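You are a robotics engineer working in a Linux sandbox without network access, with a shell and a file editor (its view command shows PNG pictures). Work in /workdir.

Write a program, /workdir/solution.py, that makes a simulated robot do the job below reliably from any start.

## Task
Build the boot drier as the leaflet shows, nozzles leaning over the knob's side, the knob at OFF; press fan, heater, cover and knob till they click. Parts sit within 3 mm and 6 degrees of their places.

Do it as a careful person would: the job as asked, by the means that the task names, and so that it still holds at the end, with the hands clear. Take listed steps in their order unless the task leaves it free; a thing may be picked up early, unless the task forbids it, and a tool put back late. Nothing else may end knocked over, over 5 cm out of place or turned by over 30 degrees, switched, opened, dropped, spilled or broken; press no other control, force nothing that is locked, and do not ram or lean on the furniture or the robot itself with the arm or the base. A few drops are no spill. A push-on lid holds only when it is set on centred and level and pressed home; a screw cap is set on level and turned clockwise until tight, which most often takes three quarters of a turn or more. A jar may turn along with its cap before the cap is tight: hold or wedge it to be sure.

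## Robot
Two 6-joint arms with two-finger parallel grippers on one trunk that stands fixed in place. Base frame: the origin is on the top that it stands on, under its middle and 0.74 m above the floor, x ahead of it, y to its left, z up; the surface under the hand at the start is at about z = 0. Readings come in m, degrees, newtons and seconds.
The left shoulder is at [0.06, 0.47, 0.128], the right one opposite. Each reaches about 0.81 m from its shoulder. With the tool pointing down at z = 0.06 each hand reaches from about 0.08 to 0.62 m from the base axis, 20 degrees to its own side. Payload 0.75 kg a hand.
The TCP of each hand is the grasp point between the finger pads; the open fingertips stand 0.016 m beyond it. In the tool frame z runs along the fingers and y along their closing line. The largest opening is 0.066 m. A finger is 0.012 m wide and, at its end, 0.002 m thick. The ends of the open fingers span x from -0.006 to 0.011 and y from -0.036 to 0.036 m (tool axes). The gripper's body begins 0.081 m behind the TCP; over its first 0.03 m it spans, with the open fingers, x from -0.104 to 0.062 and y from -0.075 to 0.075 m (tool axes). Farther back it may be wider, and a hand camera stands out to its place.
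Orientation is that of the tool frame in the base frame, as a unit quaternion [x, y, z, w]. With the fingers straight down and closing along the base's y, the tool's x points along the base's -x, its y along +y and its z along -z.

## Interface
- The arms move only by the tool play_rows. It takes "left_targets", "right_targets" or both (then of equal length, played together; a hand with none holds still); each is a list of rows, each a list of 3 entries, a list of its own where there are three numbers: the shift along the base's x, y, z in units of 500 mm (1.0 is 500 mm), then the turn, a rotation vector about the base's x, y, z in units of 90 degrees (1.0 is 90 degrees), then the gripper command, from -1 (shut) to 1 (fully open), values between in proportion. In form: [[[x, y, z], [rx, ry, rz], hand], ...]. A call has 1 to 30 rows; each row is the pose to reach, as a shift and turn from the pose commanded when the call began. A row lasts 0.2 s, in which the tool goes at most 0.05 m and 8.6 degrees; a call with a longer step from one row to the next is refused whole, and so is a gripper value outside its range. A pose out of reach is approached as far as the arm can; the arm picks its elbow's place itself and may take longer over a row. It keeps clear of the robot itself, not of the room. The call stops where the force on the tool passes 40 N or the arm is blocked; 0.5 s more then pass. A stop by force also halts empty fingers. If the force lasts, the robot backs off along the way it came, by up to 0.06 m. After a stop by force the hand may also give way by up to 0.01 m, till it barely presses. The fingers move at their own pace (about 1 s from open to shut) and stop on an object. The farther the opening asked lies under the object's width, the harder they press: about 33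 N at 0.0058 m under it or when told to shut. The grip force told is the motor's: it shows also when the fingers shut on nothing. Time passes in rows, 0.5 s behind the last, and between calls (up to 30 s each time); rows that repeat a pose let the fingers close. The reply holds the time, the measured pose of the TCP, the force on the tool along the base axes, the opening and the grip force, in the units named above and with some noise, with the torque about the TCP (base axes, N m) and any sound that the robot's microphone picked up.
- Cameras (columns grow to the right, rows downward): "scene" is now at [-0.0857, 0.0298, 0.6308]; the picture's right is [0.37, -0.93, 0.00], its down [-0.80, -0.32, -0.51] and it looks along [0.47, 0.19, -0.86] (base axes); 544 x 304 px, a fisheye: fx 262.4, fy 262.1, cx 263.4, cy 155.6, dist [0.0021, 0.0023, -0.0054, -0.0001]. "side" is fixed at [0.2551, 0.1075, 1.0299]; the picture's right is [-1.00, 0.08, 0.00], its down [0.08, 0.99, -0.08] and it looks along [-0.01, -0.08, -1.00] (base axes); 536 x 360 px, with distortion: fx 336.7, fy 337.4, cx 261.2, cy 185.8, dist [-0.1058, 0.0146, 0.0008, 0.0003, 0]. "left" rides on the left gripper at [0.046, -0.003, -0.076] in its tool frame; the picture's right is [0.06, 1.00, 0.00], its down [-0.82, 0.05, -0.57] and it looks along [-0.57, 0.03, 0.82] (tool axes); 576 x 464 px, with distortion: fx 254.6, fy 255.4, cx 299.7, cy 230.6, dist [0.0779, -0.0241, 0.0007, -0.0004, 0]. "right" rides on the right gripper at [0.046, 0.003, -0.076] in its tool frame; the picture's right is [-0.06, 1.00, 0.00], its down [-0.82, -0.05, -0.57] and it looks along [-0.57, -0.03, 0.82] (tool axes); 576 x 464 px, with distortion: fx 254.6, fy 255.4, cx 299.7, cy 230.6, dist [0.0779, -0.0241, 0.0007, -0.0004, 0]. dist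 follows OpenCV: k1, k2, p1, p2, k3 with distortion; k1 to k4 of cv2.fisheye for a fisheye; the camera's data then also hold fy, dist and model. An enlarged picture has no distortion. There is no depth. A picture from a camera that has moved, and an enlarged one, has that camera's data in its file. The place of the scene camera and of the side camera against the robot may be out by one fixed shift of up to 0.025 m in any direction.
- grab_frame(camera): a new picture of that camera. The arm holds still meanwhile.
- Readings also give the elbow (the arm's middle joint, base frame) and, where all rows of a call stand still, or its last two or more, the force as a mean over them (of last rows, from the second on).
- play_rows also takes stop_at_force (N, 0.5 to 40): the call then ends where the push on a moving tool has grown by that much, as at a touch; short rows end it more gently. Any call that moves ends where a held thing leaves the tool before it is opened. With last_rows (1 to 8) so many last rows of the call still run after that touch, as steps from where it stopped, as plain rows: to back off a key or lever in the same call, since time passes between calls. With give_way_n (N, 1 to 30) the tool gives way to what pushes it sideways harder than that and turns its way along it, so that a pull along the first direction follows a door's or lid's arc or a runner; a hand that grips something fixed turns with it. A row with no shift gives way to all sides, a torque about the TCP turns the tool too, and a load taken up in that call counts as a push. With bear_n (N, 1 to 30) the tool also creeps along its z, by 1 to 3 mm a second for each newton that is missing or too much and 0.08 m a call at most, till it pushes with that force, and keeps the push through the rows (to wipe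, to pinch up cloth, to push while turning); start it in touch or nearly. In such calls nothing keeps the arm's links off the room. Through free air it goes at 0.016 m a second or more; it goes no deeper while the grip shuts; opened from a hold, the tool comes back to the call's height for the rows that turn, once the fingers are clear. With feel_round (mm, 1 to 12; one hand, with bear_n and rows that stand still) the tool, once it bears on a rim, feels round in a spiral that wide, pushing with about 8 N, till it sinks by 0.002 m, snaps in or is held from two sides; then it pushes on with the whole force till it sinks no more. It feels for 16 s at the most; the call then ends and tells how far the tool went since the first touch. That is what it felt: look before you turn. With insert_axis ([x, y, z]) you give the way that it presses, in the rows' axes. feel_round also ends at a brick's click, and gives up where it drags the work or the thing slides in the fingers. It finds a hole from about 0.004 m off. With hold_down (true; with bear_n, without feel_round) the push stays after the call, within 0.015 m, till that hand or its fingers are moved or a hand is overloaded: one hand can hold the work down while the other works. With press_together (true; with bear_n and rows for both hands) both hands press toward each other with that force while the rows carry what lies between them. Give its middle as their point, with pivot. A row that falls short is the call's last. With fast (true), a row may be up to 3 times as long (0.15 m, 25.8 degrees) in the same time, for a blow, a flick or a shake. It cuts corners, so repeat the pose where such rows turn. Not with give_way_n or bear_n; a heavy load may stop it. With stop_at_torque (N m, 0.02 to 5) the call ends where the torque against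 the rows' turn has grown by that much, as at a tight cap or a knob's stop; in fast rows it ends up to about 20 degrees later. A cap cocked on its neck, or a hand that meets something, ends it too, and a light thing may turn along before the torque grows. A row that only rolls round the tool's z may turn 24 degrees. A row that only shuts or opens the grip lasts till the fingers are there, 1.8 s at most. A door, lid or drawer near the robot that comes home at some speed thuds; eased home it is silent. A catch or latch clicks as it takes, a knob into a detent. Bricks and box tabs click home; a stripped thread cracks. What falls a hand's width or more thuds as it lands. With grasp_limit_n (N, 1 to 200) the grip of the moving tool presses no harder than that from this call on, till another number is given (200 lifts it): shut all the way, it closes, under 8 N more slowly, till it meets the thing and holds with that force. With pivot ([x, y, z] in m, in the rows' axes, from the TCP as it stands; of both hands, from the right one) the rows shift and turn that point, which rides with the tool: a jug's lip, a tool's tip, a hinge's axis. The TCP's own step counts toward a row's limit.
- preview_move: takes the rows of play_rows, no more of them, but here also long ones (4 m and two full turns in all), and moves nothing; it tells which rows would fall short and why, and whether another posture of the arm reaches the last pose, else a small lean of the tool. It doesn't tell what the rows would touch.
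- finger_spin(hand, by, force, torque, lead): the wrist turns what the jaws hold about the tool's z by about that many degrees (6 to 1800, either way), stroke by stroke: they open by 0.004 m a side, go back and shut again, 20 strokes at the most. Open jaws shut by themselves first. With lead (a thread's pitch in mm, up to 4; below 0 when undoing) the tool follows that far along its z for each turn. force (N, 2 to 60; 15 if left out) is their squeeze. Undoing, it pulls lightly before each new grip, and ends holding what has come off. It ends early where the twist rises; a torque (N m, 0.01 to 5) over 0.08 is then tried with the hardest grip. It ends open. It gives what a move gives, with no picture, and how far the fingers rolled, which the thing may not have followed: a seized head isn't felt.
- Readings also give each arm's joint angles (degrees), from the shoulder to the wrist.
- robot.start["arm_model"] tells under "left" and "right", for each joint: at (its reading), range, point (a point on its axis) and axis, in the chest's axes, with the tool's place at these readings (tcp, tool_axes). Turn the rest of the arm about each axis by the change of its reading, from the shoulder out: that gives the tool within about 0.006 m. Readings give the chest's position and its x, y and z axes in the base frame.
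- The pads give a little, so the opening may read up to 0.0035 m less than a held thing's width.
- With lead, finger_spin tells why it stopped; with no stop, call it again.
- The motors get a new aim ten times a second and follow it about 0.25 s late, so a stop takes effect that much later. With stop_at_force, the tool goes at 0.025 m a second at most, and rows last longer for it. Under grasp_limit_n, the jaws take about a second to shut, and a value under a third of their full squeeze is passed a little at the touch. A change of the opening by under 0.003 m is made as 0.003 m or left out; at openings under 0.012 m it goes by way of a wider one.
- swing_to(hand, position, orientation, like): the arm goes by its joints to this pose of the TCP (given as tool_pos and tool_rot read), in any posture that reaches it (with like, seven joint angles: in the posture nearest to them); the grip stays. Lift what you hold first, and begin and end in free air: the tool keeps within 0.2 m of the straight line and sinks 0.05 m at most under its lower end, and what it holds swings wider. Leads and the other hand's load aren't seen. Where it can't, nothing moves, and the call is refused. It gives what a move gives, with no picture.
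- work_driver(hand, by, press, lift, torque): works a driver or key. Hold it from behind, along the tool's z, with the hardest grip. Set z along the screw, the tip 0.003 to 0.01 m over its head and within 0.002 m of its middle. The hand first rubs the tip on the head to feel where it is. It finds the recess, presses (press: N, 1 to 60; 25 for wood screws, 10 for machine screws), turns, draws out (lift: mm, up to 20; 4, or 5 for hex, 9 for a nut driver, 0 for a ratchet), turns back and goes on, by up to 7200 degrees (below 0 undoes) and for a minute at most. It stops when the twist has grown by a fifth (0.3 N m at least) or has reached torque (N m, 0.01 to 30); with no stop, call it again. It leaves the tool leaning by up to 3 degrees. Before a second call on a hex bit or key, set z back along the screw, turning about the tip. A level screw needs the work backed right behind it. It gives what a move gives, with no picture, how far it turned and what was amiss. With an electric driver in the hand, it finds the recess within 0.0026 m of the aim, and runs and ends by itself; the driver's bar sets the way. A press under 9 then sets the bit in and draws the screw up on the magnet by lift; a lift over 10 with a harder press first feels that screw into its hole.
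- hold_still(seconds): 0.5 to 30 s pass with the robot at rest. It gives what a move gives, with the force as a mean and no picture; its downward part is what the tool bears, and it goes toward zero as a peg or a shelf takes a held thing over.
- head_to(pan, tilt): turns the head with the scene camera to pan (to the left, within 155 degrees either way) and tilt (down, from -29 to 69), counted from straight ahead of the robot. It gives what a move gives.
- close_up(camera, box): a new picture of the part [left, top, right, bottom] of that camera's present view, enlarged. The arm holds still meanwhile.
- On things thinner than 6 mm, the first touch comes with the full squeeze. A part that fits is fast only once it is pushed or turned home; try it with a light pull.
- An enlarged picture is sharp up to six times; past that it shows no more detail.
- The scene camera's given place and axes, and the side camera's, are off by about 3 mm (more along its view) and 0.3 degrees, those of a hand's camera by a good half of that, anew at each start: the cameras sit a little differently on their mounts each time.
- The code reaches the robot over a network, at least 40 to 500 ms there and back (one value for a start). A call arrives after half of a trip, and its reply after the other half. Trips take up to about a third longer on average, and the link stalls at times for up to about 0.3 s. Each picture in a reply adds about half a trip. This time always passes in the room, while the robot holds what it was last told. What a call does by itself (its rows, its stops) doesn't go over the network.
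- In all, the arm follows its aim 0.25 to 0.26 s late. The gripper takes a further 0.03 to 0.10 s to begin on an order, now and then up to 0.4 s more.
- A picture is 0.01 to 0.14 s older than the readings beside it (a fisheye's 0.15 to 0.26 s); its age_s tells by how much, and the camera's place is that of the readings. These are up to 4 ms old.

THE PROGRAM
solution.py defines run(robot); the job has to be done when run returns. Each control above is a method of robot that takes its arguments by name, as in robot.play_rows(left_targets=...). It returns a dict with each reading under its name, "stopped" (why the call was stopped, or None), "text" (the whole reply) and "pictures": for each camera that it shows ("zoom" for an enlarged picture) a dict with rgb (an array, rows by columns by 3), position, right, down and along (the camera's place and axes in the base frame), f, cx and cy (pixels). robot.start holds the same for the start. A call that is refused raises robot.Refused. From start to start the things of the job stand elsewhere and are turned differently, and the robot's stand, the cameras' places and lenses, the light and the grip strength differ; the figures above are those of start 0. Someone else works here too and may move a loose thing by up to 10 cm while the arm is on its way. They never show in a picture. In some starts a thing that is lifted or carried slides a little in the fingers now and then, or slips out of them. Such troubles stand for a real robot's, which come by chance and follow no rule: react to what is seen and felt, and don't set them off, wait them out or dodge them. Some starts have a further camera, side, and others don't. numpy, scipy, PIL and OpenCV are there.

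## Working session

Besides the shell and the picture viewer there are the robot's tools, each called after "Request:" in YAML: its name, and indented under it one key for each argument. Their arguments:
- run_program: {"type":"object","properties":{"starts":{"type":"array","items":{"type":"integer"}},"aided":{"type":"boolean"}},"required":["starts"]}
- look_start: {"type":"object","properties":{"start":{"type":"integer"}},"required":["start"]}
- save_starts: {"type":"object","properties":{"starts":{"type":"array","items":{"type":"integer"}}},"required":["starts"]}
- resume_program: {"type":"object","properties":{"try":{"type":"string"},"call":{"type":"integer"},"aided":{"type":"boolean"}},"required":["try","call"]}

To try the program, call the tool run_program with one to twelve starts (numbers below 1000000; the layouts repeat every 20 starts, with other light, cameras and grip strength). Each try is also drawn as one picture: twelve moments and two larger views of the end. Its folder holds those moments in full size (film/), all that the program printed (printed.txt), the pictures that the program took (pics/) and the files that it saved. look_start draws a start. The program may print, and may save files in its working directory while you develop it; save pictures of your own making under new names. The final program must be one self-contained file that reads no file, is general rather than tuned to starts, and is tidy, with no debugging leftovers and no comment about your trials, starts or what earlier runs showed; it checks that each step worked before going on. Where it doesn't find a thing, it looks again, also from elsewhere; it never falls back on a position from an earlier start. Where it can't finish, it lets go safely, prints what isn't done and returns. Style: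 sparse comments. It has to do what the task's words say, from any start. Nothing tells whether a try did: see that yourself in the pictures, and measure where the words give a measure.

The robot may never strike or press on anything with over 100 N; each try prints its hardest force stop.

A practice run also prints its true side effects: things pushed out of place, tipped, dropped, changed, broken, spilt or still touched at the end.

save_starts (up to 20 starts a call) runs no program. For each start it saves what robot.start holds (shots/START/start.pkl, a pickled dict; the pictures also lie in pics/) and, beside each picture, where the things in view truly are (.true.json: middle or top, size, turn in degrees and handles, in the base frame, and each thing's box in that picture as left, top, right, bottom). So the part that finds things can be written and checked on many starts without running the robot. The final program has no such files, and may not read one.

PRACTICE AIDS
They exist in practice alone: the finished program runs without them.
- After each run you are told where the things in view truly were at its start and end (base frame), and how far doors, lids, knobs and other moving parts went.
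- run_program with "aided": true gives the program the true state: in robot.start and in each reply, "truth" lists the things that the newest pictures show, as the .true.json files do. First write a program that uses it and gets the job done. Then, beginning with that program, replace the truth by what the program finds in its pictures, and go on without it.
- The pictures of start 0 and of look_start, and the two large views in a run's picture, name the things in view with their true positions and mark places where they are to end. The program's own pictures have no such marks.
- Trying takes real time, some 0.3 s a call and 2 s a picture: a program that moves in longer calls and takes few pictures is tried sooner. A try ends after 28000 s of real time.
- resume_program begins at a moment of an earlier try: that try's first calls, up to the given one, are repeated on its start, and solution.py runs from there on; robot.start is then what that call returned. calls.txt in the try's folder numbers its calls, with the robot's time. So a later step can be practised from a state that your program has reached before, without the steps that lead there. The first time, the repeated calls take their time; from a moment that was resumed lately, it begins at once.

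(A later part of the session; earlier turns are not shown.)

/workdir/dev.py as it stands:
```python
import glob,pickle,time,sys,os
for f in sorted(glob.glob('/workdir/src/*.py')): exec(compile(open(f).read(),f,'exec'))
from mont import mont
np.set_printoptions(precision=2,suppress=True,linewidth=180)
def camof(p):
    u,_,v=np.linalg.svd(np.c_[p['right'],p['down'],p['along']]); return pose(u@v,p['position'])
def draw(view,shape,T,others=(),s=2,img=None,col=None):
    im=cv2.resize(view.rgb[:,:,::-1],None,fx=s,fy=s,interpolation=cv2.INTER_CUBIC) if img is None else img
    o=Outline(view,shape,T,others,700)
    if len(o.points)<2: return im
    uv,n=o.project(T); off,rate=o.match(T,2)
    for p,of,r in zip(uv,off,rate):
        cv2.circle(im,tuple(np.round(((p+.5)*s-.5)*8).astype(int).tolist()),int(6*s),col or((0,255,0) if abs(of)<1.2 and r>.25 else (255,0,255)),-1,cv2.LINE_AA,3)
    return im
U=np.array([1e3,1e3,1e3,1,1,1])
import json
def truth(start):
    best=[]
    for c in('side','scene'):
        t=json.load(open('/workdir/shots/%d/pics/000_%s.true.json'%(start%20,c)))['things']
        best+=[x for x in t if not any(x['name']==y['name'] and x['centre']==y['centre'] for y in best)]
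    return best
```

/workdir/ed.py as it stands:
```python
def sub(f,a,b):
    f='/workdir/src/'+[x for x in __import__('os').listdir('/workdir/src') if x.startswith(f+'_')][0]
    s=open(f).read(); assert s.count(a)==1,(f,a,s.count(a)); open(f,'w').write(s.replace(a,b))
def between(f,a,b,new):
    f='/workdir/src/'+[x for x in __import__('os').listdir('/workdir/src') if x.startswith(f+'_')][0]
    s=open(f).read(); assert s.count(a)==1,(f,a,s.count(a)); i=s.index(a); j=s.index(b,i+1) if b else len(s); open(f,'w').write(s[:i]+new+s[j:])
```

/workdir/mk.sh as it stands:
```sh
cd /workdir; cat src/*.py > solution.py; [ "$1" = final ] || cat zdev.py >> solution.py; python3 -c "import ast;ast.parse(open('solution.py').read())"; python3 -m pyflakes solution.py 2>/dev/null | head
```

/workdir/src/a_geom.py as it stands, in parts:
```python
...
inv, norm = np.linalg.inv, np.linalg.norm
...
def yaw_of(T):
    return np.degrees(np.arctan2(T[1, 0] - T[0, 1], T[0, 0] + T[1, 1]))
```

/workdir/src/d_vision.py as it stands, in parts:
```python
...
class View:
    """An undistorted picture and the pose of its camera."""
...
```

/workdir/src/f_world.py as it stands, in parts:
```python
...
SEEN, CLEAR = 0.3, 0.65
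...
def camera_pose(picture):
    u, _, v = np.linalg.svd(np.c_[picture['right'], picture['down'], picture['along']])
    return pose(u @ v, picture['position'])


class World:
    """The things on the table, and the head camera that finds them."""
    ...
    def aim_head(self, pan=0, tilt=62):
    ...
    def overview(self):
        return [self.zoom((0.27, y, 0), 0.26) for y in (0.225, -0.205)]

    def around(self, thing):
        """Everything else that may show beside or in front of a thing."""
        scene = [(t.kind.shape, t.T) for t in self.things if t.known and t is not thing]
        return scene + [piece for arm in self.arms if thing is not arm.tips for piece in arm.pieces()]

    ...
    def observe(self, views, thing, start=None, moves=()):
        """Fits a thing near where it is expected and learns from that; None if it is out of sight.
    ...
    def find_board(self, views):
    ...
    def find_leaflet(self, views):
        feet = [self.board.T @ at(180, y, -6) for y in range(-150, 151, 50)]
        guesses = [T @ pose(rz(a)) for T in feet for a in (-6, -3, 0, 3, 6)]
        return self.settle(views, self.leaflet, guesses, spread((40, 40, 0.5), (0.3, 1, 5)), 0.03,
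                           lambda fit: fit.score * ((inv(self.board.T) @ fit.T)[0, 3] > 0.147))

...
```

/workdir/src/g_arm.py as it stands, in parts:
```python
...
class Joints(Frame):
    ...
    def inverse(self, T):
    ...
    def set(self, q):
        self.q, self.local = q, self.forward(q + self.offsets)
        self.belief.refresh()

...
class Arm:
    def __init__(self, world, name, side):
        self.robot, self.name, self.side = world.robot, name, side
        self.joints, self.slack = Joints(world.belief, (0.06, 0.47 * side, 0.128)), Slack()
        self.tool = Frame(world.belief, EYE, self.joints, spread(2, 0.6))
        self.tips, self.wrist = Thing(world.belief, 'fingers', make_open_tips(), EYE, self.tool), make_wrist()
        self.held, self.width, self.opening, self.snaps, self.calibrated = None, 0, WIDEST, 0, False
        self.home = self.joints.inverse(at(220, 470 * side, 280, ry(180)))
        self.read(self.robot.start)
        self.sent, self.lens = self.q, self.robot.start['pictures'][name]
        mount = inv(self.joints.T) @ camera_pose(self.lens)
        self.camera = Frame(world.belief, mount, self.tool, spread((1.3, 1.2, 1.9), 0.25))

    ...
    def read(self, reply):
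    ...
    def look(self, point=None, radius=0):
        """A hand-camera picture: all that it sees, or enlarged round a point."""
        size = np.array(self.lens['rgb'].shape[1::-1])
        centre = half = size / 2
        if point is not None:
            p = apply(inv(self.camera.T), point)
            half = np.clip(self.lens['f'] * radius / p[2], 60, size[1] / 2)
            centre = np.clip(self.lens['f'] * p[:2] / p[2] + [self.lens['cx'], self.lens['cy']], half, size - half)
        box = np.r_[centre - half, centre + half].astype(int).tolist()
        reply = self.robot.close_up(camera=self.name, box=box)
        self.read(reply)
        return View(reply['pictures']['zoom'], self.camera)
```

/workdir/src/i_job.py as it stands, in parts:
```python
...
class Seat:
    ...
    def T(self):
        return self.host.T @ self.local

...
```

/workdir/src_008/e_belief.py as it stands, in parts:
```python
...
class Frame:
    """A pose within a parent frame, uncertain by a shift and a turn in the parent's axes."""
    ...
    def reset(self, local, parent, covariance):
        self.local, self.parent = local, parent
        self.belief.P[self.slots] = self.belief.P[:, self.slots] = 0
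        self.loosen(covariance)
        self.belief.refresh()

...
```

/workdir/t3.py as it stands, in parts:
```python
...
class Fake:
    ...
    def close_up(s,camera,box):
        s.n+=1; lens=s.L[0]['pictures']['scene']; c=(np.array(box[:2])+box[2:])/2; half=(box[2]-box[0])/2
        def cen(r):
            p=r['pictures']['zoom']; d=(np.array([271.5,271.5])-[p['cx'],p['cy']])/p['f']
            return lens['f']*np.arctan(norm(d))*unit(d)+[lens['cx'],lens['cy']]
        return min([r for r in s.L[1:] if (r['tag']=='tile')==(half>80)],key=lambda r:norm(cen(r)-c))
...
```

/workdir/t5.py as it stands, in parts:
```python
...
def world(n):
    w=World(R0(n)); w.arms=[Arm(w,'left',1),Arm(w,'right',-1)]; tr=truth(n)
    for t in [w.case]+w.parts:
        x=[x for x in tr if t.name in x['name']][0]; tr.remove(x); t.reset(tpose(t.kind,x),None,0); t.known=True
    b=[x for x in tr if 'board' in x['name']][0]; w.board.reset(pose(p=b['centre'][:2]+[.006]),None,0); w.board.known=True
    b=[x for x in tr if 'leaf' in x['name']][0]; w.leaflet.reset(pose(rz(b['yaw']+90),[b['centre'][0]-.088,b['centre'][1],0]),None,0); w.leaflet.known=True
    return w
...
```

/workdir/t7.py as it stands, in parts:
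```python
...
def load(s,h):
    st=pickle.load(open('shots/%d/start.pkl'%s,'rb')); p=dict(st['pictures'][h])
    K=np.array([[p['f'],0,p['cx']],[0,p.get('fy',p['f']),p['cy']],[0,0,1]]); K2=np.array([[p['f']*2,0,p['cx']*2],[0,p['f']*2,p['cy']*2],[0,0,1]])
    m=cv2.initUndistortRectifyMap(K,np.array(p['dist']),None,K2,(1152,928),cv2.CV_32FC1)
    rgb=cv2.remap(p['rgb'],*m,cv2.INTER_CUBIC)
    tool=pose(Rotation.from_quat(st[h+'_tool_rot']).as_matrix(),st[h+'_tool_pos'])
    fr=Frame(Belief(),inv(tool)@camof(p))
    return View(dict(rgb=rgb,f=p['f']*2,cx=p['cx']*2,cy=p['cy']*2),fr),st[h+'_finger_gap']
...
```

```bash
cd /workdir && cat t3.py
```

```text
exec(open('dev.py').read())
class Fake:
    def __init__(s,L): s.L=L; s.n=0
    def head_to(s,**k): pass
    def hold_still(s,**k): pass
    def grab_frame(s,camera): return s.L[0]
    def close_up(s,camera,box):
        s.n+=1; lens=s.L[0]['pictures']['scene']; c=(np.array(box[:2])+box[2:])/2; half=(box[2]-box[0])/2
        def cen(r):
            p=r['pictures']['zoom']; d=(np.array([271.5,271.5])-[p['cx'],p['cy']])/p['f']
            return lens['f']*np.arctan(norm(d))*unit(d)+[lens['cx'],lens['cy']]
        return min([r for r in s.L[1:] if (r['tag']=='tile')==(half>80)],key=lambda r:norm(cen(r)-c))
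NAME=dict(case='drier case',cover='drier cover',filter='air filter',heater='heater block',fan='fan wheel',knob='timer knob',tube='air tube',nozzle='toe nozzle',leaflet='drier leaflet',board='drier kit board')
F0=Fit.__init__; last=[None]
def F1(s,*a,**k): F0(s,*a,**k); last[0]=s
Fit.__init__=F1
M0=World.match; tried=[]
def M1(s,view,thing,place,*a,**k):
    f=M0(s,view,thing,place,*a,**k); tried.append((view,f,place)); return f
World.match=M1
def crop(view,shape,T,others,place,label):
    im=draw(view,shape,T,others,1); c=view.project(place); h=max(40,1.3*shape.radius*view.f/0.7)
    im=cv2.warpAffine(im,np.array([[100/h,0,100-c[0]*100/h],[0,100/h,100-c[1]*100/h]]),(200,200))
    cv2.putText(im,label,(2,14),0,.5,(0,255,255),1); return im
def sheet(ims,n=8,name='v/a.png'):
    ims=ims+[np.zeros_like(ims[0])]*(-len(ims)%n)
    cv2.imwrite(name,np.vstack([np.hstack(ims[k:k+n]) for k in range(0,len(ims),n)]))
bad=[]; col={}
for d in sys.argv[2:]:
    L=pickle.load(open(glob.glob('runs/007_start'+d)[0]+'/log.pkl','rb')); r=Fake(L); w=World(r); t0=time.time()
    w.aim_head(); vs=w.overview(); out=[]
    ok=w.find_board(vs); sb=last[0].score; ok2=w.find_leaflet(vs); sl=last[0].score
    tr=truth(int(d)); tb=[t for t in tr if 'board' in t['name']][0]; off=(w.board.T[:3,3]-tb['centre'])*[1,1,0]
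    for t in [w.case]+w.parts:
        t1=time.time(); tried.clear(); ok=w.find(vs,t,w.zoom)
        m=apply(t.T,t.kind.shape.middle)-off
        x=min([x for x in L[0]['truth'] if x['name']==NAME[t.name]],key=lambda x:norm(m-x['centre']))
        per=dict(fan=30,knob=360,nozzle=360,case=360).get(t.name,180)
        e=norm(m-x['centre'])*1000; y=(np.degrees(np.arctan2(t.T[1,0],t.T[0,0]))-x['yaw']+per/2)%per-per/2 if x['tilt']<45 else 0
        tl=tilt_of(t.T); tl=min(tl,180-tl) if t.name=='tube' else tl
        wrong=not ok or e>6 or abs(tl-x['tilt'])>6 or abs(y)>8
        bf=max([f for _,f,_ in tried if f],key=lambda f:f.merit,default=None); out.append('%s %.2f/%.2f'%(t.name[:4],bf.score if bf else 0,bf.merit if bf else 0)+(' %s e%.0f t%.0f/%d y%.0f'%('BAD' if ok else 'MISSING',e,tl,x['tilt'],y) if wrong else ''))
        if not wrong:
            v=max([x for x in tried if x[1]],key=lambda x:x[1].merit)[0]; uv=np.random.rand(6000,2)*v.size
            _,c,o=v.cast([(t.kind.shape,t.T)]+w.around(t),uv); seen=np.log(v.sample(uv[None],1.0)[0]+8)-w.balance
            tint=(c-PAINT[t.kind.paint]); m=(o==0)&(np.ptp(tint,axis=1)<1e-6)&(tint[:,0]<1e-6)&(tint[:,0]>-1.1)
            for nm,mm in(('top',m&(tint[:,0]>-.1)),('side',m&(tint[:,0]<-.5))):
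                if mm.sum()>20: col.setdefault((t.name,nm),[]).append(np.median(seen[mm]-tint[mm],axis=0))
        if wrong:
            for v,f,p in tried[:3]:
                if f: bad.append(crop(v,t.kind.shape,f.T,w.around(t),p,'%s %s %.2f %.2f'%(d,t.name,f.score,f.merit)))
    print(d,'%.2f %.2f'%(sb,sl),' | '.join(out),'pics',r.n,'%.0fs'%(time.time()-t0))
if bad: sheet(bad,name='v/%s.png'%sys.argv[1])

if os.environ.get('COL'):
    for k,v in col.items(): print(k,(np.exp(np.mean(v,0))-8).round(),end='; ')
```

View /workdir/v/a.png

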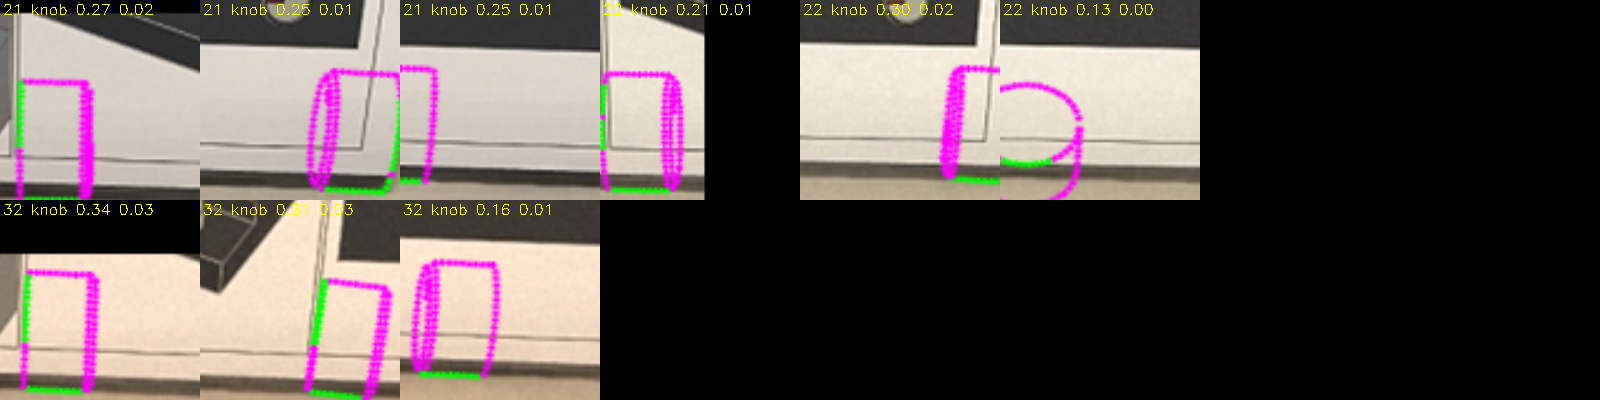

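```bash
cd /workdir && cat > t9.py <<'E'
src=open('t3.py').read(); exec(src[:src.index('bad=[]')])
ims=[]
for d in sys.argv[1:]:
    L=pickle.load(open(glob.glob('runs/007_start'+d)[0]+'/log.pkl','rb')); r=Fake(L); w=World(r); t0=time.time()
    w.aim_head(); vs=w.overview(); ok=w.find_board(vs); t0=time.time(); ok2=w.find_leaflet(vs)
    tr=truth(int(d)); x=[t for t in tr if 'leaflet' in t['name']][0]; tb=[t for t in tr if 'board' in t['name']][0]; off=(w.board.T[:3,3]-tb['centre'])*[1,1,0]
    print(d,ok2,'%.2f'%last[0].score,(w.leaflet.middle-off-x['centre'])*1e3,'%.1f'%(yaw_of(w.leaflet.T)-x['yaw']-90),'%.1f'%(time.time()-t0))
    ims.append(np.hstack([draw(v,w.leaflet.kind.shape,w.leaflet.T,w.around(w.leaflet),1)[:260] for v in vs]))
cv2.imwrite('v/a.png',np.vstack(ims[:3]))
E
python3 t9.py 21 22 32 20 27 29 30 31 33 34
```

```text
21 False 0.70 [-21.09  -0.57  -0.5 ] -1.1 0.9
22 False 0.30 [-18.14   3.13  -0.54] -0.9 0.9
32 False 0.32 [-30.16   8.52  -0.45] -0.1 0.9
20 True 0.46 [-25.88   2.94  -0.76] 0.6 1.0
27 True 0.52 [-25.93  -1.36  -0.79] 0.2 0.9
29 True 0.49 [-25.59  -1.31  -0.79] 0.1 0.9
30 True 0.52 [-25.28   0.07  -0.87] 0.3 0.8
31 True 0.53 [-25.97  -0.24  -0.85] 0.1 0.9
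33 True 0.49 [-25.39  -0.89  -1.07] -0.0 1.0
34 True 0.52 [-25.89   2.14  -0.92] -0.0 1.0
```

View /workdir/v/a.png

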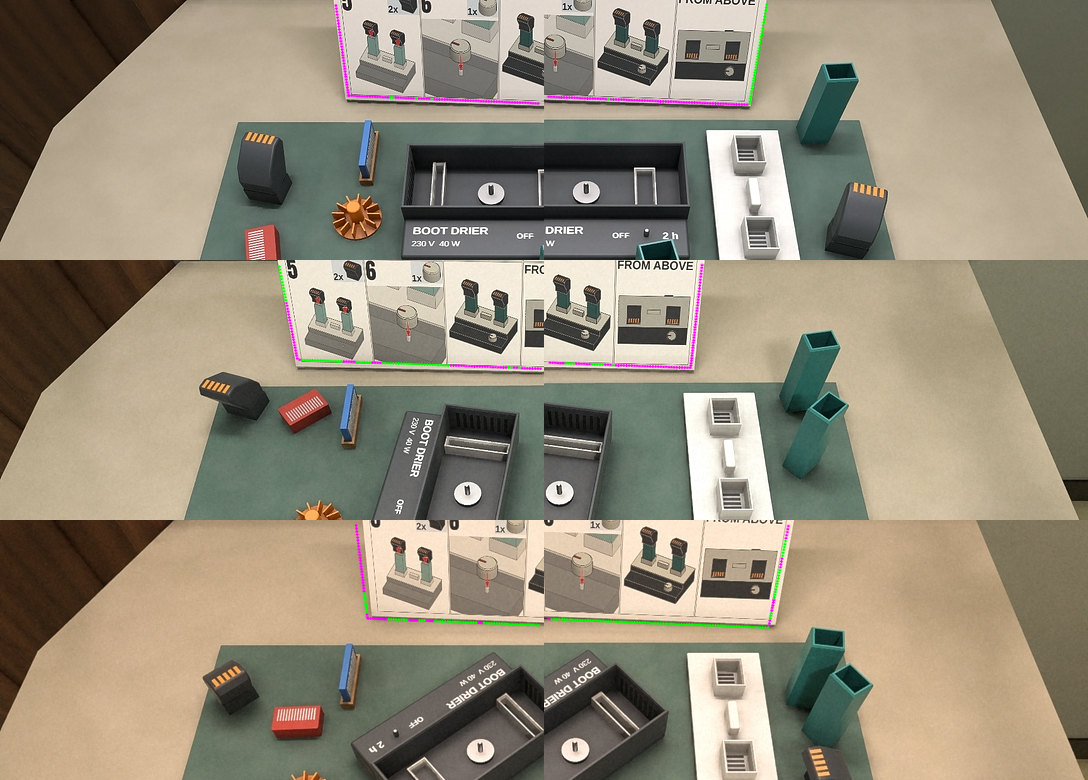

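```bash
cd /workdir && python3 - <<'E'
from ed import *
between('f',"        if fit:\n            thing.reset(fit.prior[0], None, covariance)",None,'''        thing.known = fit is not None and fit.score > 0.6 * SEEN
        if thing.known:
            thing.reset(fit.prior[0], None, covariance)
            if not self.observe(views, thing, fit.T):
                thing.reset(fit.T, None, covariance)
        return thing.known
''')
E
python3 t9.py 21 22 32 | cut -c1-80; bash mk.sh
```

```text
21 True 0.70 [-26.17   0.75  -0.3 ] -0.4 0.9
22 True 0.30 [-26.46   0.96  -0.45] 0.3 0.9
32 True 0.32 [-25.97   1.03  -0.15] 0.0 0.9
```

Request:
run_program:
  starts: [0,3,5,6]

```text
start 0: the program ran to its end; ended at 55 s after 21 calls; force stops 0; side effects: none; picture: runs/013_start0/film.png
truly, at the start (base frame, m): drier case middle [0.269, 0.042, 0.034], turned 23.0 degrees; air filter middle [0.41, 0.19, 0.024], turned -90.0 degrees; air tube middle [0.446, -0.273, 0.061], turned 100.0 degrees; toe nozzle middle [0.455, 0.272, 0.04], turned 17.0 degrees; air tube middle [0.374, -0.266, 0.061], turned -155.0 degrees; toe nozzle middle [0.234, -0.273, 0.04], turned -96.0 degrees; fan wheel middle [0.231, 0.214, 0.021], turned 120.0 degrees; heater block middle [0.378, 0.248, 0.015], turned -178.0 degrees; drier cover middle [0.34, -0.165, 0.022], turned 0.0 degrees; timer knob middle [0.305, 0.273, 0.015], turned -54.0 degrees; drier kit board middle [0.34, 0.025, 0.008], turned -90.0 degrees; drier leaflet middle [0.613, 0.127, 0.133], turned -94.0 degrees
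truly, at the end (base frame, m): drier case middle [0.269, 0.042, 0.034], turned 23.0 degrees; air filter middle [0.41, 0.19, 0.024], turned -90.0 degrees; air tube middle [0.446, -0.273, 0.061], turned 100.0 degrees; toe nozzle middle [0.455, 0.272, 0.04], turned 17.0 degrees; air tube middle [0.374, -0.266, 0.061], turned -155.0 degrees; toe nozzle middle [0.234, -0.273, 0.04], turned -96.0 degrees; fan wheel middle [0.231, 0.214, 0.021], turned 120.0 degrees; heater block middle [0.378, 0.248, 0.015], turned -178.0 degrees; drier cover middle [0.34, -0.165, 0.022], turned 0.0 degrees; timer knob middle [0.305, 0.273, 0.015], turned -54.0 degrees; drier kit board middle [0.34, 0.025, 0.008], turned -90.0 degrees; drier leaflet middle [0.613, 0.127, 0.133], turned -94.0 degrees
k()]
           ~~~~~~~~^^
  File "solution.py", line 1127, in look
    self.read(reply)
    ~~~~~~~~~^^^^^^^
  File "solution.py", line 1010, in read
    q = self.joints.inverse(pose(Rotation.from_quat(value('tool_rot')).as_matrix(), value('tool_pos')))
                                                    ~~~~~^^^^^^^^^^^^
  File "solution.py", line 1009, in <lambda>
    value = lambda key: reply[f'{self.name}_{key}']
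                        ~~~~~^^^^^^^^^^^^^^^^^^^^^^
KeyError: 'left_tool_rot'

 calls 21 pics 12 sim 55 real 76

start 3: the program ran to its end; ended at 64 s after 22 calls; force stops 0; side effects: none; picture: runs/013_start3/film.png
truly, at the start (base frame, m): drier case middle [0.313, 0.077, 0.034], turned -178.0 degrees; air filter middle [0.41, 0.19, 0.024], turned -90.0 degrees; air tube middle [0.274, -0.281, 0.061], turned 111.0 degrees; toe nozzle middle [0.413, 0.329, 0.04], turned 95.0 degrees; air tube middle [0.45, -0.27, 0.061], turned 120.0 degrees; toe nozzle middle [0.19, -0.274, 0.038], turned 157.0 degrees; fan wheel middle [0.248, 0.221, 0.021], turned 116.0 degrees; heater block middle [0.41, 0.25, 0.023], turned -90.0 degrees; drier cover middle [0.34, -0.165, 0.022], turned 0.0 degrees; timer knob middle [0.325, 0.286, 0.015], turned 118.0 degrees; drier kit board middle [0.34, 0.025, 0.008], turned -90.0 degrees; drier leaflet middle [0.6, 0.073, 0.133], turned -90.0 degrees
truly, at the end (base frame, m): drier case middle [0.313, 0.077, 0.034], turned -178.0 degrees; air filter middle [0.41, 0.19, 0.024], turned -90.0 degrees; air tube middle [0.274, -0.281, 0.061], turned 111.0 degrees; toe nozzle middle [0.413, 0.329, 0.04], turned 95.0 degrees; air tube middle [0.45, -0.27, 0.061], turned 120.0 degrees; toe nozzle middle [0.19, -0.274, 0.038], turned 157.0 degrees; fan wheel middle [0.248, 0.221, 0.021], turned 116.0 degrees; heater block middle [0.41, 0.25, 0.023], turned -90.0 degrees; drier cover middle [0.34, -0.165, 0.022], turned 0.0 degrees; timer knob middle [0.325, 0.286, 0.015], turned 118.0 degrees; drier kit board middle [0.34, 0.025, 0.008], turned -90.0 degrees; drier leaflet middle [0.6, 0.073, 0.133],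 turned -90.0 degrees
k()]
           ~~~~~~~~^^
  File "solution.py", line 1127, in look
    self.read(reply)
    ~~~~~~~~~^^^^^^^
  File "solution.py", line 1010, in read
    q = self.joints.inverse(pose(Rotation.from_quat(value('tool_rot')).as_matrix(), value('tool_pos')))
                                                    ~~~~~^^^^^^^^^^^^
  File "solution.py", line 1009, in <lambda>
    value = lambda key: reply[f'{self.name}_{key}']
                        ~~~~~^^^^^^^^^^^^^^^^^^^^^^
KeyError: 'left_tool_rot'

 calls 22 pics 12 sim 63 real 76

start 5: the program ran to its end; ended at 51 s after 22 calls; force stops 0; side effects: none; picture: runs/013_start5/film.png
truly, at the start (base frame, m): drier case middle [0.27, -0.026, 0.034], turned -15.0 degrees; air filter middle [0.36, 0.14, 0.024], turned -90.0 degrees; air tube middle [0.399, -0.327, 0.061], turned -18.0 degrees; toe nozzle middle [0.387, 0.212, 0.04], turned -3.0 degrees; air tube middle [0.287, -0.321, 0.061], turned -18.0 degrees; toe nozzle middle [0.182, -0.323, 0.04], turned 105.0 degrees; fan wheel middle [0.208, 0.178, 0.021], turned 19.0 degrees; heater block middle [0.205, 0.255, 0.015], turned -165.0 degrees; drier cover middle [0.29, -0.215, 0.022], turned 0.0 degrees; timer knob middle [0.293, 0.219, 0.015], turned 162.0 degrees; drier kit board middle [0.29, -0.025, 0.008], turned -90.0 degrees; drier leaflet middle [0.557, 0.065, 0.133], turned -95.0 degrees
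truly, at the end (base frame, m): drier case middle [0.27, -0.026, 0.034], turned -15.0 degrees; air filter middle [0.36, 0.14, 0.024], turned -90.0 degrees; air tube middle [0.399, -0.327, 0.061], turned -18.0 degrees; toe nozzle middle [0.387, 0.212, 0.04], turned -3.0 degrees; air tube middle [0.287, -0.321, 0.061], turned -18.0 degrees; toe nozzle middle [0.182, -0.323, 0.04], turned 105.0 degrees; fan wheel middle [0.208, 0.178, 0.021], turned 19.0 degrees; heater block middle [0.205, 0.255, 0.015], turned -165.0 degrees; drier cover middle [0.29, -0.215, 0.022], turned 0.0 degrees; timer knob middle [0.293, 0.219, 0.015], turned 162.0 degrees; drier kit board middle [0.29, -0.025, 0.008], turned -90.0 degrees; drier leaflet middle [0.557, 0.065, 0.133], turned -95.0 degrees
k()]
           ~~~~~~~~^^
  File "solution.py", line 1127, in look
    self.read(reply)
    ~~~~~~~~~^^^^^^^
  File "solution.py", line 1010, in read
    q = self.joints.inverse(pose(Rotation.from_quat(value('tool_rot')).as_matrix(), value('tool_pos')))
                                                    ~~~~~^^^^^^^^^^^^
  File "solution.py", line 1009, in <lambda>
    value = lambda key: reply[f'{self.name}_{key}']
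                        ~~~~~^^^^^^^^^^^^^^^^^^^^^^
KeyError: 'left_tool_rot'

 calls 22 pics 12 sim 51 real 73

start 6: the program ran to its end; ended at 50 s after 21 calls; force stops 0; side effects: none; picture: runs/013_start6/film.png
truly, at the start (base frame, m): drier case middle [0.32, 0.025, 0.034], turned -90.0 degrees; air filter middle [0.41, 0.19, 0.024], turned -90.0 degrees; air tube middle [0.43, -0.28, 0.061], turned -90.0 degrees; toe nozzle middle [0.295, 0.327, 0.04], turned -89.0 degrees; air tube middle [0.367, -0.266, 0.061], turned 123.0 degrees; toe nozzle middle [0.224, -0.26, 0.04], turned 32.0 degrees; fan wheel middle [0.273, 0.191, 0.021], turned -24.0 degrees; heater block middle [0.426, 0.248, 0.015], turned -176.0 degrees; drier cover middle [0.38, -0.155, 0.022], turned 5.0 degrees; timer knob middle [0.22, 0.27, 0.015], turned -65.0 degrees; drier kit board middle [0.34, 0.025, 0.008], turned -90.0 degrees; drier leaflet middle [0.615, -0.001, 0.133], turned -89.0 degrees
truly, at the end (base frame, m): drier case middle [0.32, 0.025, 0.034], turned -90.0 degrees; air filter middle [0.41, 0.19, 0.024], turned -90.0 degrees; air tube middle [0.43, -0.28, 0.061], turned -90.0 degrees; toe nozzle middle [0.295, 0.327, 0.04], turned -89.0 degrees; air tube middle [0.367, -0.266, 0.061], turned 123.0 degrees; toe nozzle middle [0.224, -0.26, 0.04], turned 32.0 degrees; fan wheel middle [0.273, 0.191, 0.021], turned -24.0 degrees; heater block middle [0.426, 0.248, 0.015], turned -176.0 degrees; drier cover middle [0.38, -0.155, 0.022], turned 5.0 degrees; timer knob middle [0.22, 0.27, 0.015], turned -65.0 degrees; drier kit board middle [0.34, 0.025, 0.008], turned -90.0 degrees; drier leaflet middle [0.615, -0.001, 0.133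], turned -89.0 degrees
k()]
           ~~~~~~~~^^
  File "solution.py", line 1127, in look
    self.read(reply)
    ~~~~~~~~~^^^^^^^
  File "solution.py", line 1010, in read
    q = self.joints.inverse(pose(Rotation.from_quat(value('tool_rot')).as_matrix(), value('tool_pos')))
                                                    ~~~~~^^^^^^^^^^^^
  File "solution.py", line 1009, in <lambda>
    value = lambda key: reply[f'{self.name}_{key}']
                        ~~~~~^^^^^^^^^^^^^^^^^^^^^^
KeyError: 'left_tool_rot'

 calls 21 pics 12 sim 50 real 70
```

```bash
cd /workdir && cat runs/008_start0/pics/392_zoom.json | tr -d ' \n' | head -c 600; echo; python3 - <<'E'
import pickle
st=pickle.load(open('/workdir/shots/0/start.pkl','rb')); print({k:v for k,v in st['pictures']['left'].items() if k!='rgb'}, st['left_tool_rot'])
E
```

```text
{"position":[0.2827,0.0884,0.1961],"right":[0.3008,-0.9517,0.0608],"down":[-0.8928,-0.2587,0.3688],"along":[-0.3352,-0.1652,-0.9275],"f":265.1,"cx":294.3,"cy":229.3,"age_s":0.044}
{'position': array([0.298 , 0.0741, 0.3034]), 'right': array([-0.0551,  0.9984,  0.014 ]), 'down': array([0.8226, 0.0374, 0.5674]), 'along': array([ 0.5659,  0.0427, -0.8233]), 'f': 254.6, 'cx': 299.7, 'cy': 230.6, 'fy': 255.4, 'dist': array([ 0.0779, -0.0241,  0.0007, -0.0004,  0.    ]), 'model': 'radial', 'age_s': 0.032} [0.003, 1.0, 0.007, -0.005]
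```

```bash
cd /workdir && python3 - <<'E'
from ed import *
sub('g',"""        reply = self.robot.close_up(camera=self.name, box=box)
        self.read(reply)
        return View(reply['pictures']['zoom'], self.camera)
""","""        picture = self.robot.close_up(camera=self.name, box=box)['pictures']['zoom']
        self.joints.set(self.joints.inverse(camera_pose(picture) @ inv(self.mount)))
        return View(picture, self.camera)
""")
sub('g',"""        mount = inv(self.joints.T) @ camera_pose(self.lens)
        self.camera = Frame(world.belief, mount,""","""        self.mount = inv(self.joints.T) @ camera_pose(self.lens)
        self.camera = Frame(world.belief, self.mount,""")
E
bash mk.sh
```

```text
(no output)
```

Request:
run_program:
  starts: [0,3]

```text
start 0: the program ran to its end; ended at 653 s after 365 calls; force stops 0; side effects: none; picture: runs/014_start0/film.png
truly, at the start (base frame, m): drier case middle [0.269, 0.042, 0.034], turned 23.0 degrees; air filter middle [0.41, 0.19, 0.024], turned -90.0 degrees; air tube middle [0.446, -0.273, 0.061], turned 100.0 degrees; toe nozzle middle [0.455, 0.272, 0.04], turned 17.0 degrees; air tube middle [0.374, -0.266, 0.061], turned -155.0 degrees; toe nozzle middle [0.234, -0.273, 0.04], turned -96.0 degrees; fan wheel middle [0.231, 0.214, 0.021], turned 120.0 degrees; heater block middle [0.378, 0.248, 0.015], turned -178.0 degrees; drier cover middle [0.34, -0.165, 0.022], turned 0.0 degrees; timer knob middle [0.305, 0.273, 0.015], turned -54.0 degrees; drier kit board middle [0.34, 0.025, 0.008], turned -90.0 degrees; drier leaflet middle [0.613, 0.127, 0.133], turned -94.0 degrees
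truly, at the end (base frame, m): drier case middle [0.269, 0.043, 0.034], turned 22.0 degrees; air filter middle [0.193, 0.039, 0.036], turned 22.0 degrees; air tube middle [0.446, -0.273, 0.061], turned 100.0 degrees; toe nozzle middle [0.455, 0.273, 0.04], turned 17.0 degrees; air tube middle [0.374, -0.266, 0.061], turned -155.0 degrees; toe nozzle middle [0.234, -0.273, 0.04], turned -96.0 degrees; fan wheel middle [0.252, 0.063, 0.039], turned -97.0 degrees; heater block middle [0.317, 0.089, 0.035], turned 22.0 degrees; drier cover middle [0.34, -0.165, 0.022], turned 0.0 degrees; timer knob middle [0.305, 0.273, 0.015], turned -54.0 degrees
Trouble: the nozzle isn't where it was
Trouble: can't see the filter in the hand
Trouble: the filter slid in the fingers
Trouble: can't see the heater in the hand
Trouble: the cover isn't where it was
Trouble: the cover isn't where it was
Trouble: the cover isn't where it was
Trouble: the cover isn't where it was
Trouble: the cover isn't where it was
Not done: gave up
fil fan* hea* calls 365 pics 148 sim 648 real 566

start 3: the program ran to its end; ended at 814 s after 372 calls; force stops 0; side effects: bd nozzle1 is still touched; picture: runs/014_start3/film.png
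truly, at the start (base frame, m): drier case middle [0.313, 0.077, 0.034], turned -178.0 degrees; air filter middle [0.41, 0.19, 0.024], turned -90.0 degrees; air tube middle [0.274, -0.281, 0.061], turned 111.0 degrees; toe nozzle middle [0.413, 0.329, 0.04], turned 95.0 degrees; air tube middle [0.45, -0.27, 0.061], turned 120.0 degrees; toe nozzle middle [0.19, -0.274, 0.038], turned 157.0 degrees; fan wheel middle [0.248, 0.221, 0.021], turned 116.0 degrees; heater block middle [0.41, 0.25, 0.023], turned -90.0 degrees; drier cover middle [0.34, -0.165, 0.022], turned 0.0 degrees; timer knob middle [0.325, 0.286, 0.015], turned 118.0 degrees; drier kit board middle [0.34, 0.025, 0.008], turned -90.0 degrees; drier leaflet middle [0.6, 0.073, 0.133], turned -90.0 degrees
truly, at the end (base frame, m): drier case middle [0.312, 0.075, 0.034], turned -179.0 degrees; air filter middle [0.384, 0.052, 0.036], turned -179.0 degrees; air tube middle [0.252, 0.049, 0.12], turned -179.0 degrees; toe nozzle middle [0.223, 0.469, 0.27], turned 88.0 degrees; air tube middle [0.372, 0.048, 0.125], turned -179.0 degrees; toe nozzle middle [0.19, -0.274, 0.038], turned 157.0 degrees; fan wheel middle [0.321, 0.051, 0.039], turned 1.0 degrees; heater block middle [0.251, 0.05, 0.035], turned 1.0 degrees; drier cover middle [0.313, 0.051, 0.071], turned -179.0 degrees; timer knob middle [0.325, 0.286, 0.015], turned 118.0 degrees
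Trouble: the tube isn't where it was
Trouble: the tube isn't where it was
Trouble: the tube isn't where it was
Trouble: the tube isn't where it was
Trouble: the tube isn't where it was
Not done: gave up
fil fan* hea* cov* tub tub calls 372 pics 119 sim 808 real 771
```

```bash
cd /workdir && grep -v "glide\|push\|swing\| grip" runs/014_start0/log.txt | grep "TROUBLE\|False\|JUMP\|PICK\|INSERT\|SEATED\|bore\|TEXT\|CAL\|fingers\|SET" | cut -c1-150
```

```text
21 54    obs v13 fingers True 0.51 130 [ 2.   0.4 -3.6 -0.  -0.   0.2] 
21 54    obs v13 nozzle False 0.01 71 [ 0.   0.   0.2  0.  -0.   0. ] 
21 54    obs v13 filter False 0.01 75 [-0.   0.3  0.   0.1  0.   0. ] 
21 54    obs v13 fan False 0.05 250 [ 0.7 -0.3 -0.7 -0.1 -0.1 -0. ] 
21 54    obs v13 heater False 0.11 244 [-1.   1.4 -0.9  0.2  0.5  0.1] 
21 54    obs v13 knob False 0.01 88 [-0.1 -0.3 -0.3 -0.1 -0.1  0.1] 
23 58    obs v14 fingers True 0.59 130 [-0.  -0.   0.1  0.  -0.1  0.1] 
23 58    obs v14 case False 0.21 583 [-4.1  1.  -1.  -0.   0.3  0.1] 
23 58    obs v14 cover False 0.14 407 [16.3  4.   1.5 -0.1 -1.1  1.3] 
23 58    obs v14 tube False 0.18 129 [21.6  6.6  3.9 -0.3 -1.   1.8] 
23 58    obs v14 tube False 0.23 117 [25.2  9.6  9.4 -0.5 -1.7  2.1] 
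23 58    obs v14 filter False 0.21 26 [ 1.2 19.2  6.   2.8 -0.1  1.6] 
23 58    obs v14 nozzle False 0.05 96 [-5.6 -6.8 13.9 -1.8  0.  -0.2] 
25 66    obs v15 fingers True 0.73 128 [-0.1  0.  -0.2  0.1 -0.1 -0.2] 
25 66    obs v15 case False 0.16 344 [ 6.2 16.5 -0.7  0.3 -0.3 -0.7] 
25 66    obs v15 nozzle False 0.03 165 [-3.3 -4.7 -1.6 -0.3  0.6 -0.4] 
25 66    obs v15 filter False 0.13 37 [ -2.1 -13.2   4.7  -1.1   0.6  -1.2] 
25 66    obs v15 heater False 0.14 135 [-11.7  15.7  -4.7   2.    0.4   1.4] 
25 66    obs v15 knob False 0.04 100 [-1.4  0.1  0.7 -0.  -0.   0.4] 
25 66 CAL left [-0.3 -4.8  2.7  3.8 -0.1 -1.8]
25 66 PICK left filter 8 lean 0 [419.8 181.9  23.5] tilt 0
28 73    obs v16 nozzle False 0.13 62 [ 1.   2.1  1.1 -0.1 -0.2  0.2] 
28 73 TROUBLE ("the nozzle isn't where it was",)
46 87 PICK left filter 8 lean 0 [406.7 171.7  23.4] tilt 0
50 107    obs v29 case False 0.01 32 [ 1.  -0.2 -0.6  0.  -0.1  0.1] 
59 123 INSERT filter lean 1
61 130    obs v33 case True 0.39 472 [-13.6   6.6  10.1  -0.5  -0.7   1.2] JUMP from 0.18
61 130    obs v33 filter False 0.29 176 [-0.2  0.2 -0.  -0.2 -0.2  0.2] 
61 130 TROUBLE ("can't see the filter in the hand",)
79 146 INSERT filter lean 1
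82 161    obs v45 case True 0.51 432 [-5.1  2.9  7.6 -0.2 -0.5  0.8] JUMP from 0.38
82 161    obs v45 filter True 0.38 168 [-0.  -0.2 -6.4 -0.5 -0.3  0.2] JUMP from 0.26
82 161 TROUBLE ('the filter slid in the fingers',)
100 176 INSERT filter lean 1
103 191    obs v57 case True 0.57 433 [-3.6  1.7  6.5 -1.7 -0.6  0.1] JUMP from 0.42
120 216  bore 21.4 F [-0.3 -2.6 13. ] [-0.2  2.1 -3.5  0.2 -0.2 -0.2]
125 224 SEATED filter snap False [-0.   0.3 -0.8 -0.2 -0.   0. ]
125 224 PICK left fan 16 lean 0 [222.9 204.5  21.3] tilt 0
140 258 INSERT fan lean 1
165 301  bore 21.5 F [ 2.5 -3.3 13.1] [-0.4 -0.9  0.8 -0.2  0.1 -0.1]
170 308 TEXT play_rows [] None snap
170 308  bore 0.8 F [ 1.3 -1.  16.7] [-0.4 -0.  -0.1 -0.1 -0.  -0.1]
175 316 SEATED fan snap True [ 0.   0.1  0.3 -0.2  0.6  0.1]
175 316 PICK left heater 56 lean 55 [371.6 242.8  15.3] tilt 90
189 349    obs v75 heater False 0.06 325 [ 0.4 -0.2 -0.1 -0.1 -0.1 -0.2] 
189 349 TROUBLE ("can't see the heater in the hand",)
204 363 SET heater [380. 420.   0.]
206 376    obs v85 board False 0.25 220 [-1.8  1.1  0.2 -0.1 -0.1 -0.5] 
206 376    obs v85 heater True 0.47 343 [ -7.9 -13.2  -0.8  -8.7   4.5  -0.4] JUMP from 0.06
218 395  bore 8.4 F [ 1.9 -0.5 12.5] 
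222 402 PICK left heater 18 lean 0 [380.  419.9  17. ] tilt 0
234 427 INSERT heater lean 0
251 457  bore 17.6 F [ 3.5 -3.5 13.8] [ 0.1 -0.1  0.3 -0.3  0.1 -0.3]
258 467 TEXT play_rows [] None snap
258 467  bore 0.6 F [ 3.1 -6.3 20. ] [-0.7 -0.1 -0.4 -0.5  0.1 -0.4]
263 475    obs v95 heater True 0.54 114 [-2.5  2.9  4.6  3.9  2.9  0.2] JUMP from 0.44
263 475 SEATED heater snap True [-1.1  3.5  4.6  4.7  1.1  0.2]
266 489    obs v96 fingers True 0.58 137 [-2.6  1.6  2.3 -0.1 -0.   0.2] 
266 489    obs v96 cover False 0.05 720 [ 0.7  2.  -0.8 -0.   0.4  0.5] 
266 489    obs v96 tube False 0.04 115 [-5.1 -5.  -1.4  0.5  0.  -1.3] 
266 489    obs v96 tube False 0.04 46 [-10.2 -13.6   2.    0.4  -0.7  -2.8] 
266 489    obs v96 nozzle False 0.03 187 [ 0.9  0.1  0.2 -0.   0.   0.2] 
268 493    obs v97 fingers True 0.81 140 [-0.1 -0.1  0.2 -0.1 -0.1 -0. ] 
268 493    obs v97 case False 0.16 743 [ 0.1  3.4  0.3  0.2  0.4 -1. ] 
268 493    obs v97 cover False 0.09 222 [  7.9 -14.1   3.3  -0.6  -0.6  -0.8] 
268 493    obs v97 nozzle False 0.03 94 [ 6.6 -0.3 12.2  1.3 -0.7 -0.5] 
268 493    obs v97 heater False 0.03 146 [ 2.7 -1.7 -1.  -0.   0.2 -0.2] 
268 493    obs v97 fan False 0.02 160 [ 8.4 -8.3 -7.  -0.9  0.7 -0.1] 
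268 493    obs v97 knob False 0.06 41 [ 1.1  4.7 16.1  1.9 -0.7 -0. ] 
270 501    obs v98 fingers True 0.74 140 [-0.   0.   0.  -0.1  0.   0. ] 
270 501    obs v98 cover False 0.10 518 [-0.7 17.2  5.2  2.4  0.9 -0.4] 
270 501    obs v98 tube False 0.05 266 [ 2.8 -0.8  0.7  0.3  0.1  0.1] 
270 501    obs v98 tube False 0.01 202 [-1.4  1.2 -1.2 -0.2  0.1  0.2] 
270 501    obs v98 nozzle False 0.15 92 [ 7.6 -9.8  5.1  1.2  2.   1.5] 
270 501 CAL right [-0.5 -1.2  2.6 -1.6  2.1 -1. ]
270 501 PICK right cover 40 lean 10 [ 335.8 -163.5   21.8] tilt 0
274 512    obs v99 cover False 0.04 374 [-0.6 -1.4  0.5 -0.  -0.1 -0.2] 
274 512 TROUBLE ("the cover isn't where it was",)
289 526 PICK right cover 40 lean 10 [ 336.2 -162.7   21.7] tilt 0
293 541    obs v109 nozzle False 0.18 60 [-1.2 -0.4  1.7 -0.1  0.4  0.6] 
293 541    obs v109 cover False 0.02 552 [-0.4  0.9  0.3  0.   0.  -0.1] 
293 541 TROUBLE ("the cover isn't where it was",)
308 555 PICK right cover 40 lean 10 [ 338.5 -161.3   21.7] tilt 0
311 568    obs v119 case False 0.17 383 [-9.9 -0.7 -0.7 -0.4  0.6  1.1] 
311 568    obs v119 nozzle False 0.16 90 [27.1 -8.3 -9.7 -0.9  0.1 -2.9] 
311 568    obs v119 heater False 0.10 18 [ -0.4  -2.4 -10.   -1.8  -0.2   0.1] 
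311 568    obs v119 fan False 0.00 0 [-10.5 -10.6 -11.1   0.    0.    0. ] 
311 568    obs v119 cover False 0.07 548 [ 1.2 -0.7 -0.  -0.2 -0.5  1.2] 
311 568 TROUBLE ("the cover isn't where it was",)
326 582 PICK right cover 12 lean 10 [ 338.5 -161.3   21.7] tilt 0
330 601    obs v129 tube False 0.02 109 [ 5.2 -2.4  2.5 -0.5 -0.2  0.5] 
330 601    obs v129 cover False 0.08 915 [ 0.8  9.3 -1.5  0.6 -0.2  1.2] 
330 601 TROUBLE ("the cover isn't where it was",)
346 619 PICK right cover 12 lean 10 [ 338.5 -161.2   21.6] tilt 0
350 634    obs v139 cover False 0.09 620 [ 0.9 11.7  0.5  0.7 -0.2  0.8] 
350 634 TROUBLE ("the cover isn't where it was",)
365 648 TROUBLE ('gave up',)
```

```bash
cd /workdir && grep -v "glide\|push\|swing\| grip" runs/014_start3/log.txt | grep "TROUBLE\|False\|JUMP\|PICK\|INSERT\|SEATED\|bore\|TEXT\|CAL\|SET\|PRESS" | cut -c1-150
```

```text
26 77 CAL left [ 0.5  0.1 -0.1 -0.6  0.3  2.6]
26 77 PICK left filter 8 lean 1 [412.  190.1  23.6] tilt 1
38 103 INSERT filter lean 1
57 141  bore 21.3 F [ 1.3 -2.3 16.1] [-0.  -0.9 -2.   0.1  0.1  0. ]
62 150 SEATED filter snap False [ 0.2 -0.3 -1.1  0.   0.4 -0. ]
62 150 PICK left fan 16 lean 0 [249.4 221.1  20.6] tilt 0
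75 184 INSERT fan lean 1
96 225  bore 16.3 F [ 2.4 -4.5 13.6] [-1.   0.4  3.5  0.3 -0.2  0.5]
102 235 TEXT play_rows [] None snap
102 235  bore 1.0 F [ 3.3 -6.4 20.4] [-0.9  0.8  2.5  0.7 -0.1  0.5]
107 244 SEATED fan snap True [-0.6  0.2  0.3 -0.  -0.4  0.7]
107 244 PICK left heater 18 lean 0 [411.5 249.9  22.8] tilt 0
119 273 INSERT heater lean 1
134 306  bore 15.2 F [ 2.   1.1 11.8] [-0.1  0.5  1.  -0.1 -0.   0.2]
140 316 TEXT play_rows [] None snap
140 316  bore 1.0 F [ 1.6 -4.1 20.1] [-0.1  0.1  0.   0.1 -0.1  0.1]
145 324 SEATED heater snap True [-0.   0.2  0.3  0.2 -0.1 -0.2]
150 345    obs v46 heater False 0.29 184 [ 0.4  0.2  0.3  0.1  0.1 -0. ] 
152 353 CAL right [ 0.9  0.2 -0.4 -2.3 -0.2  0.5]
152 353 PICK right cover 40 lean 10 [ 341.5 -166.2   22.4] tilt 0
155 363    obs v48 heater False 0.25 77 [ 0.3  0.6 -0.2  0.   0.1  0.1] 
166 386 INSERT cover lean 9
170 397    obs v53 cover False 0.23 391 [ 0.5  0.4  0.4 -0.4  0.2 -0. ] 
173 402    obs v54 case True 0.61 59 [-0.3 -4.2  0.3  0.3 -0.3 -0.3] JUMP from 0.50
173 402    obs v55 cover False 0.28 383 [ 0.6  0.5  0.3 -0.2  0.   0. ] 
176 407    obs v57 case True 0.45 385 [ 0.9  4.1  0.1 -0.5  0.5  0.4] JUMP from 0.17
176 407    obs v56 case True 0.91 91 [-0.7 -4.9 -0.5  0.3  0.1 -0.5] JUMP from 0.45
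179 411    obs v59 case True 0.46 277 [ 1.6  0.9 -0.   0.1  0.9  0.7] JUMP from 0.40
179 411    obs v58 case True 0.70 43 [-2.2  0.3  0.1 -1.1 -0.4 -1. ] JUMP from 0.56
182 416    obs v61 case True 0.46 296 [ 1.6 -0.5  0.1 -0.1 -1.   0.4] JUMP from 0.31
192 435  bore 10.4 F [ 4.4  8.  14.5] [ 0.   2.2  0.3  0.3 -0.3 -0.3]
198 445 TEXT play_rows [] None snap
198 445  bore 1.0 F [ 4.7  9.7 20. ] [ 0.   1.6 -0.7  0.2 -0.  -0.3]
203 452 SEATED cover snap True [-0.1  0.4  0.  -1.  -0.2 -0. ]
203 452 PICK right tube 36 lean 30 [ 452.6 -271.2   61. ] tilt 0
219 490 INSERT tube lean 30
225 505    obs v70 case True 0.60 153 [-2.   1.8  0.2 -1.5 -0.   0. ] JUMP from 0.52
227 508    obs v71 case True 0.55 105 [ 0.3 -0.7  0.1  0.3 -0.1 -0.2] JUMP from 0.48
241 534  bore 8.0 F [ 5.4  8.3 16. ] [ 0.2  5.3 17.1  0.4  0.3  0.1]
249 547  bore 11.2 F [ 7.8 12.7 23.6] [ 0.5 12.8  6.   1.   1.4 -0. ]
254 555    obs v74 tube True 0.64 293 [ 0.1  0.8  6.2  5.2 -2.   0.1] JUMP from 0.36
254 555 SEATED tube snap False [-0.1 -0.8  6.2 -5.1  2.1  0.1]
254 555 PICK right tube 36 lean 15 [ 276.8 -282.3   60.7] tilt 1
268 588 INSERT tube lean 15
270 597    obs v79 case False 0.20 189 [-1.8 -2.   1.7 -0.3  0.1 -0.2] 
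272 601    obs v80 case False 0.25 110 [-0.   0.1  0.2  0.   0.   0. ] 
274 605    obs v81 case False 0.23 113 [ 0.1  0.1  0.1  0.  -0.  -0. ] 
276 609    obs v82 case True 0.41 122 [-0.6  0.7  0.1 -0.1  0.1 -0.7] JUMP from 0.32
290 635  bore 24.2 F [ 3.2  6.8 12.9] [ 0.   1.6  0.7 -0.   0.   0.1]
295 643 SEATED tube snap False [ 0.2 -0.   0.4  0.4 -0.  -0.1]
296 653 PICK left nozzle 43 lean 15 [414.6 328.3  40.1] tilt 0
308 680 INSERT nozzle lean 10
310 688    obs v90 cover False 0.08 249 [-1.1  0.2  5.  -0.4  0.3  0.1] 
310 688 TROUBLE ("the tube isn't where it was",)
319 702    obs v93 case True 0.39 400 [-2.6 -1.7  1.2  1.1  0.2  0.2] JUMP from 0.34
321 702 INSERT nozzle lean 9
324 716    obs v96 cover True 0.66 242 [-3.   3.8  3.1 -1.2 -0.3 -0.2] JUMP from 0.12
324 716 TROUBLE ("the tube isn't where it was",)
335 731 INSERT nozzle lean 10
338 745 TROUBLE ("the tube isn't where it was",)
348 758 INSERT nozzle lean 10
350 770    obs v108 case True 0.66 196 [ 2.6 -0.8 -0.  -0.  -0.1  0.1] JUMP from 0.51
350 770 TROUBLE ("the tube isn't where it was",)
360 783 INSERT nozzle lean 10
362 795 TROUBLE ("the tube isn't where it was",)
372 808 TROUBLE ('gave up',)
```

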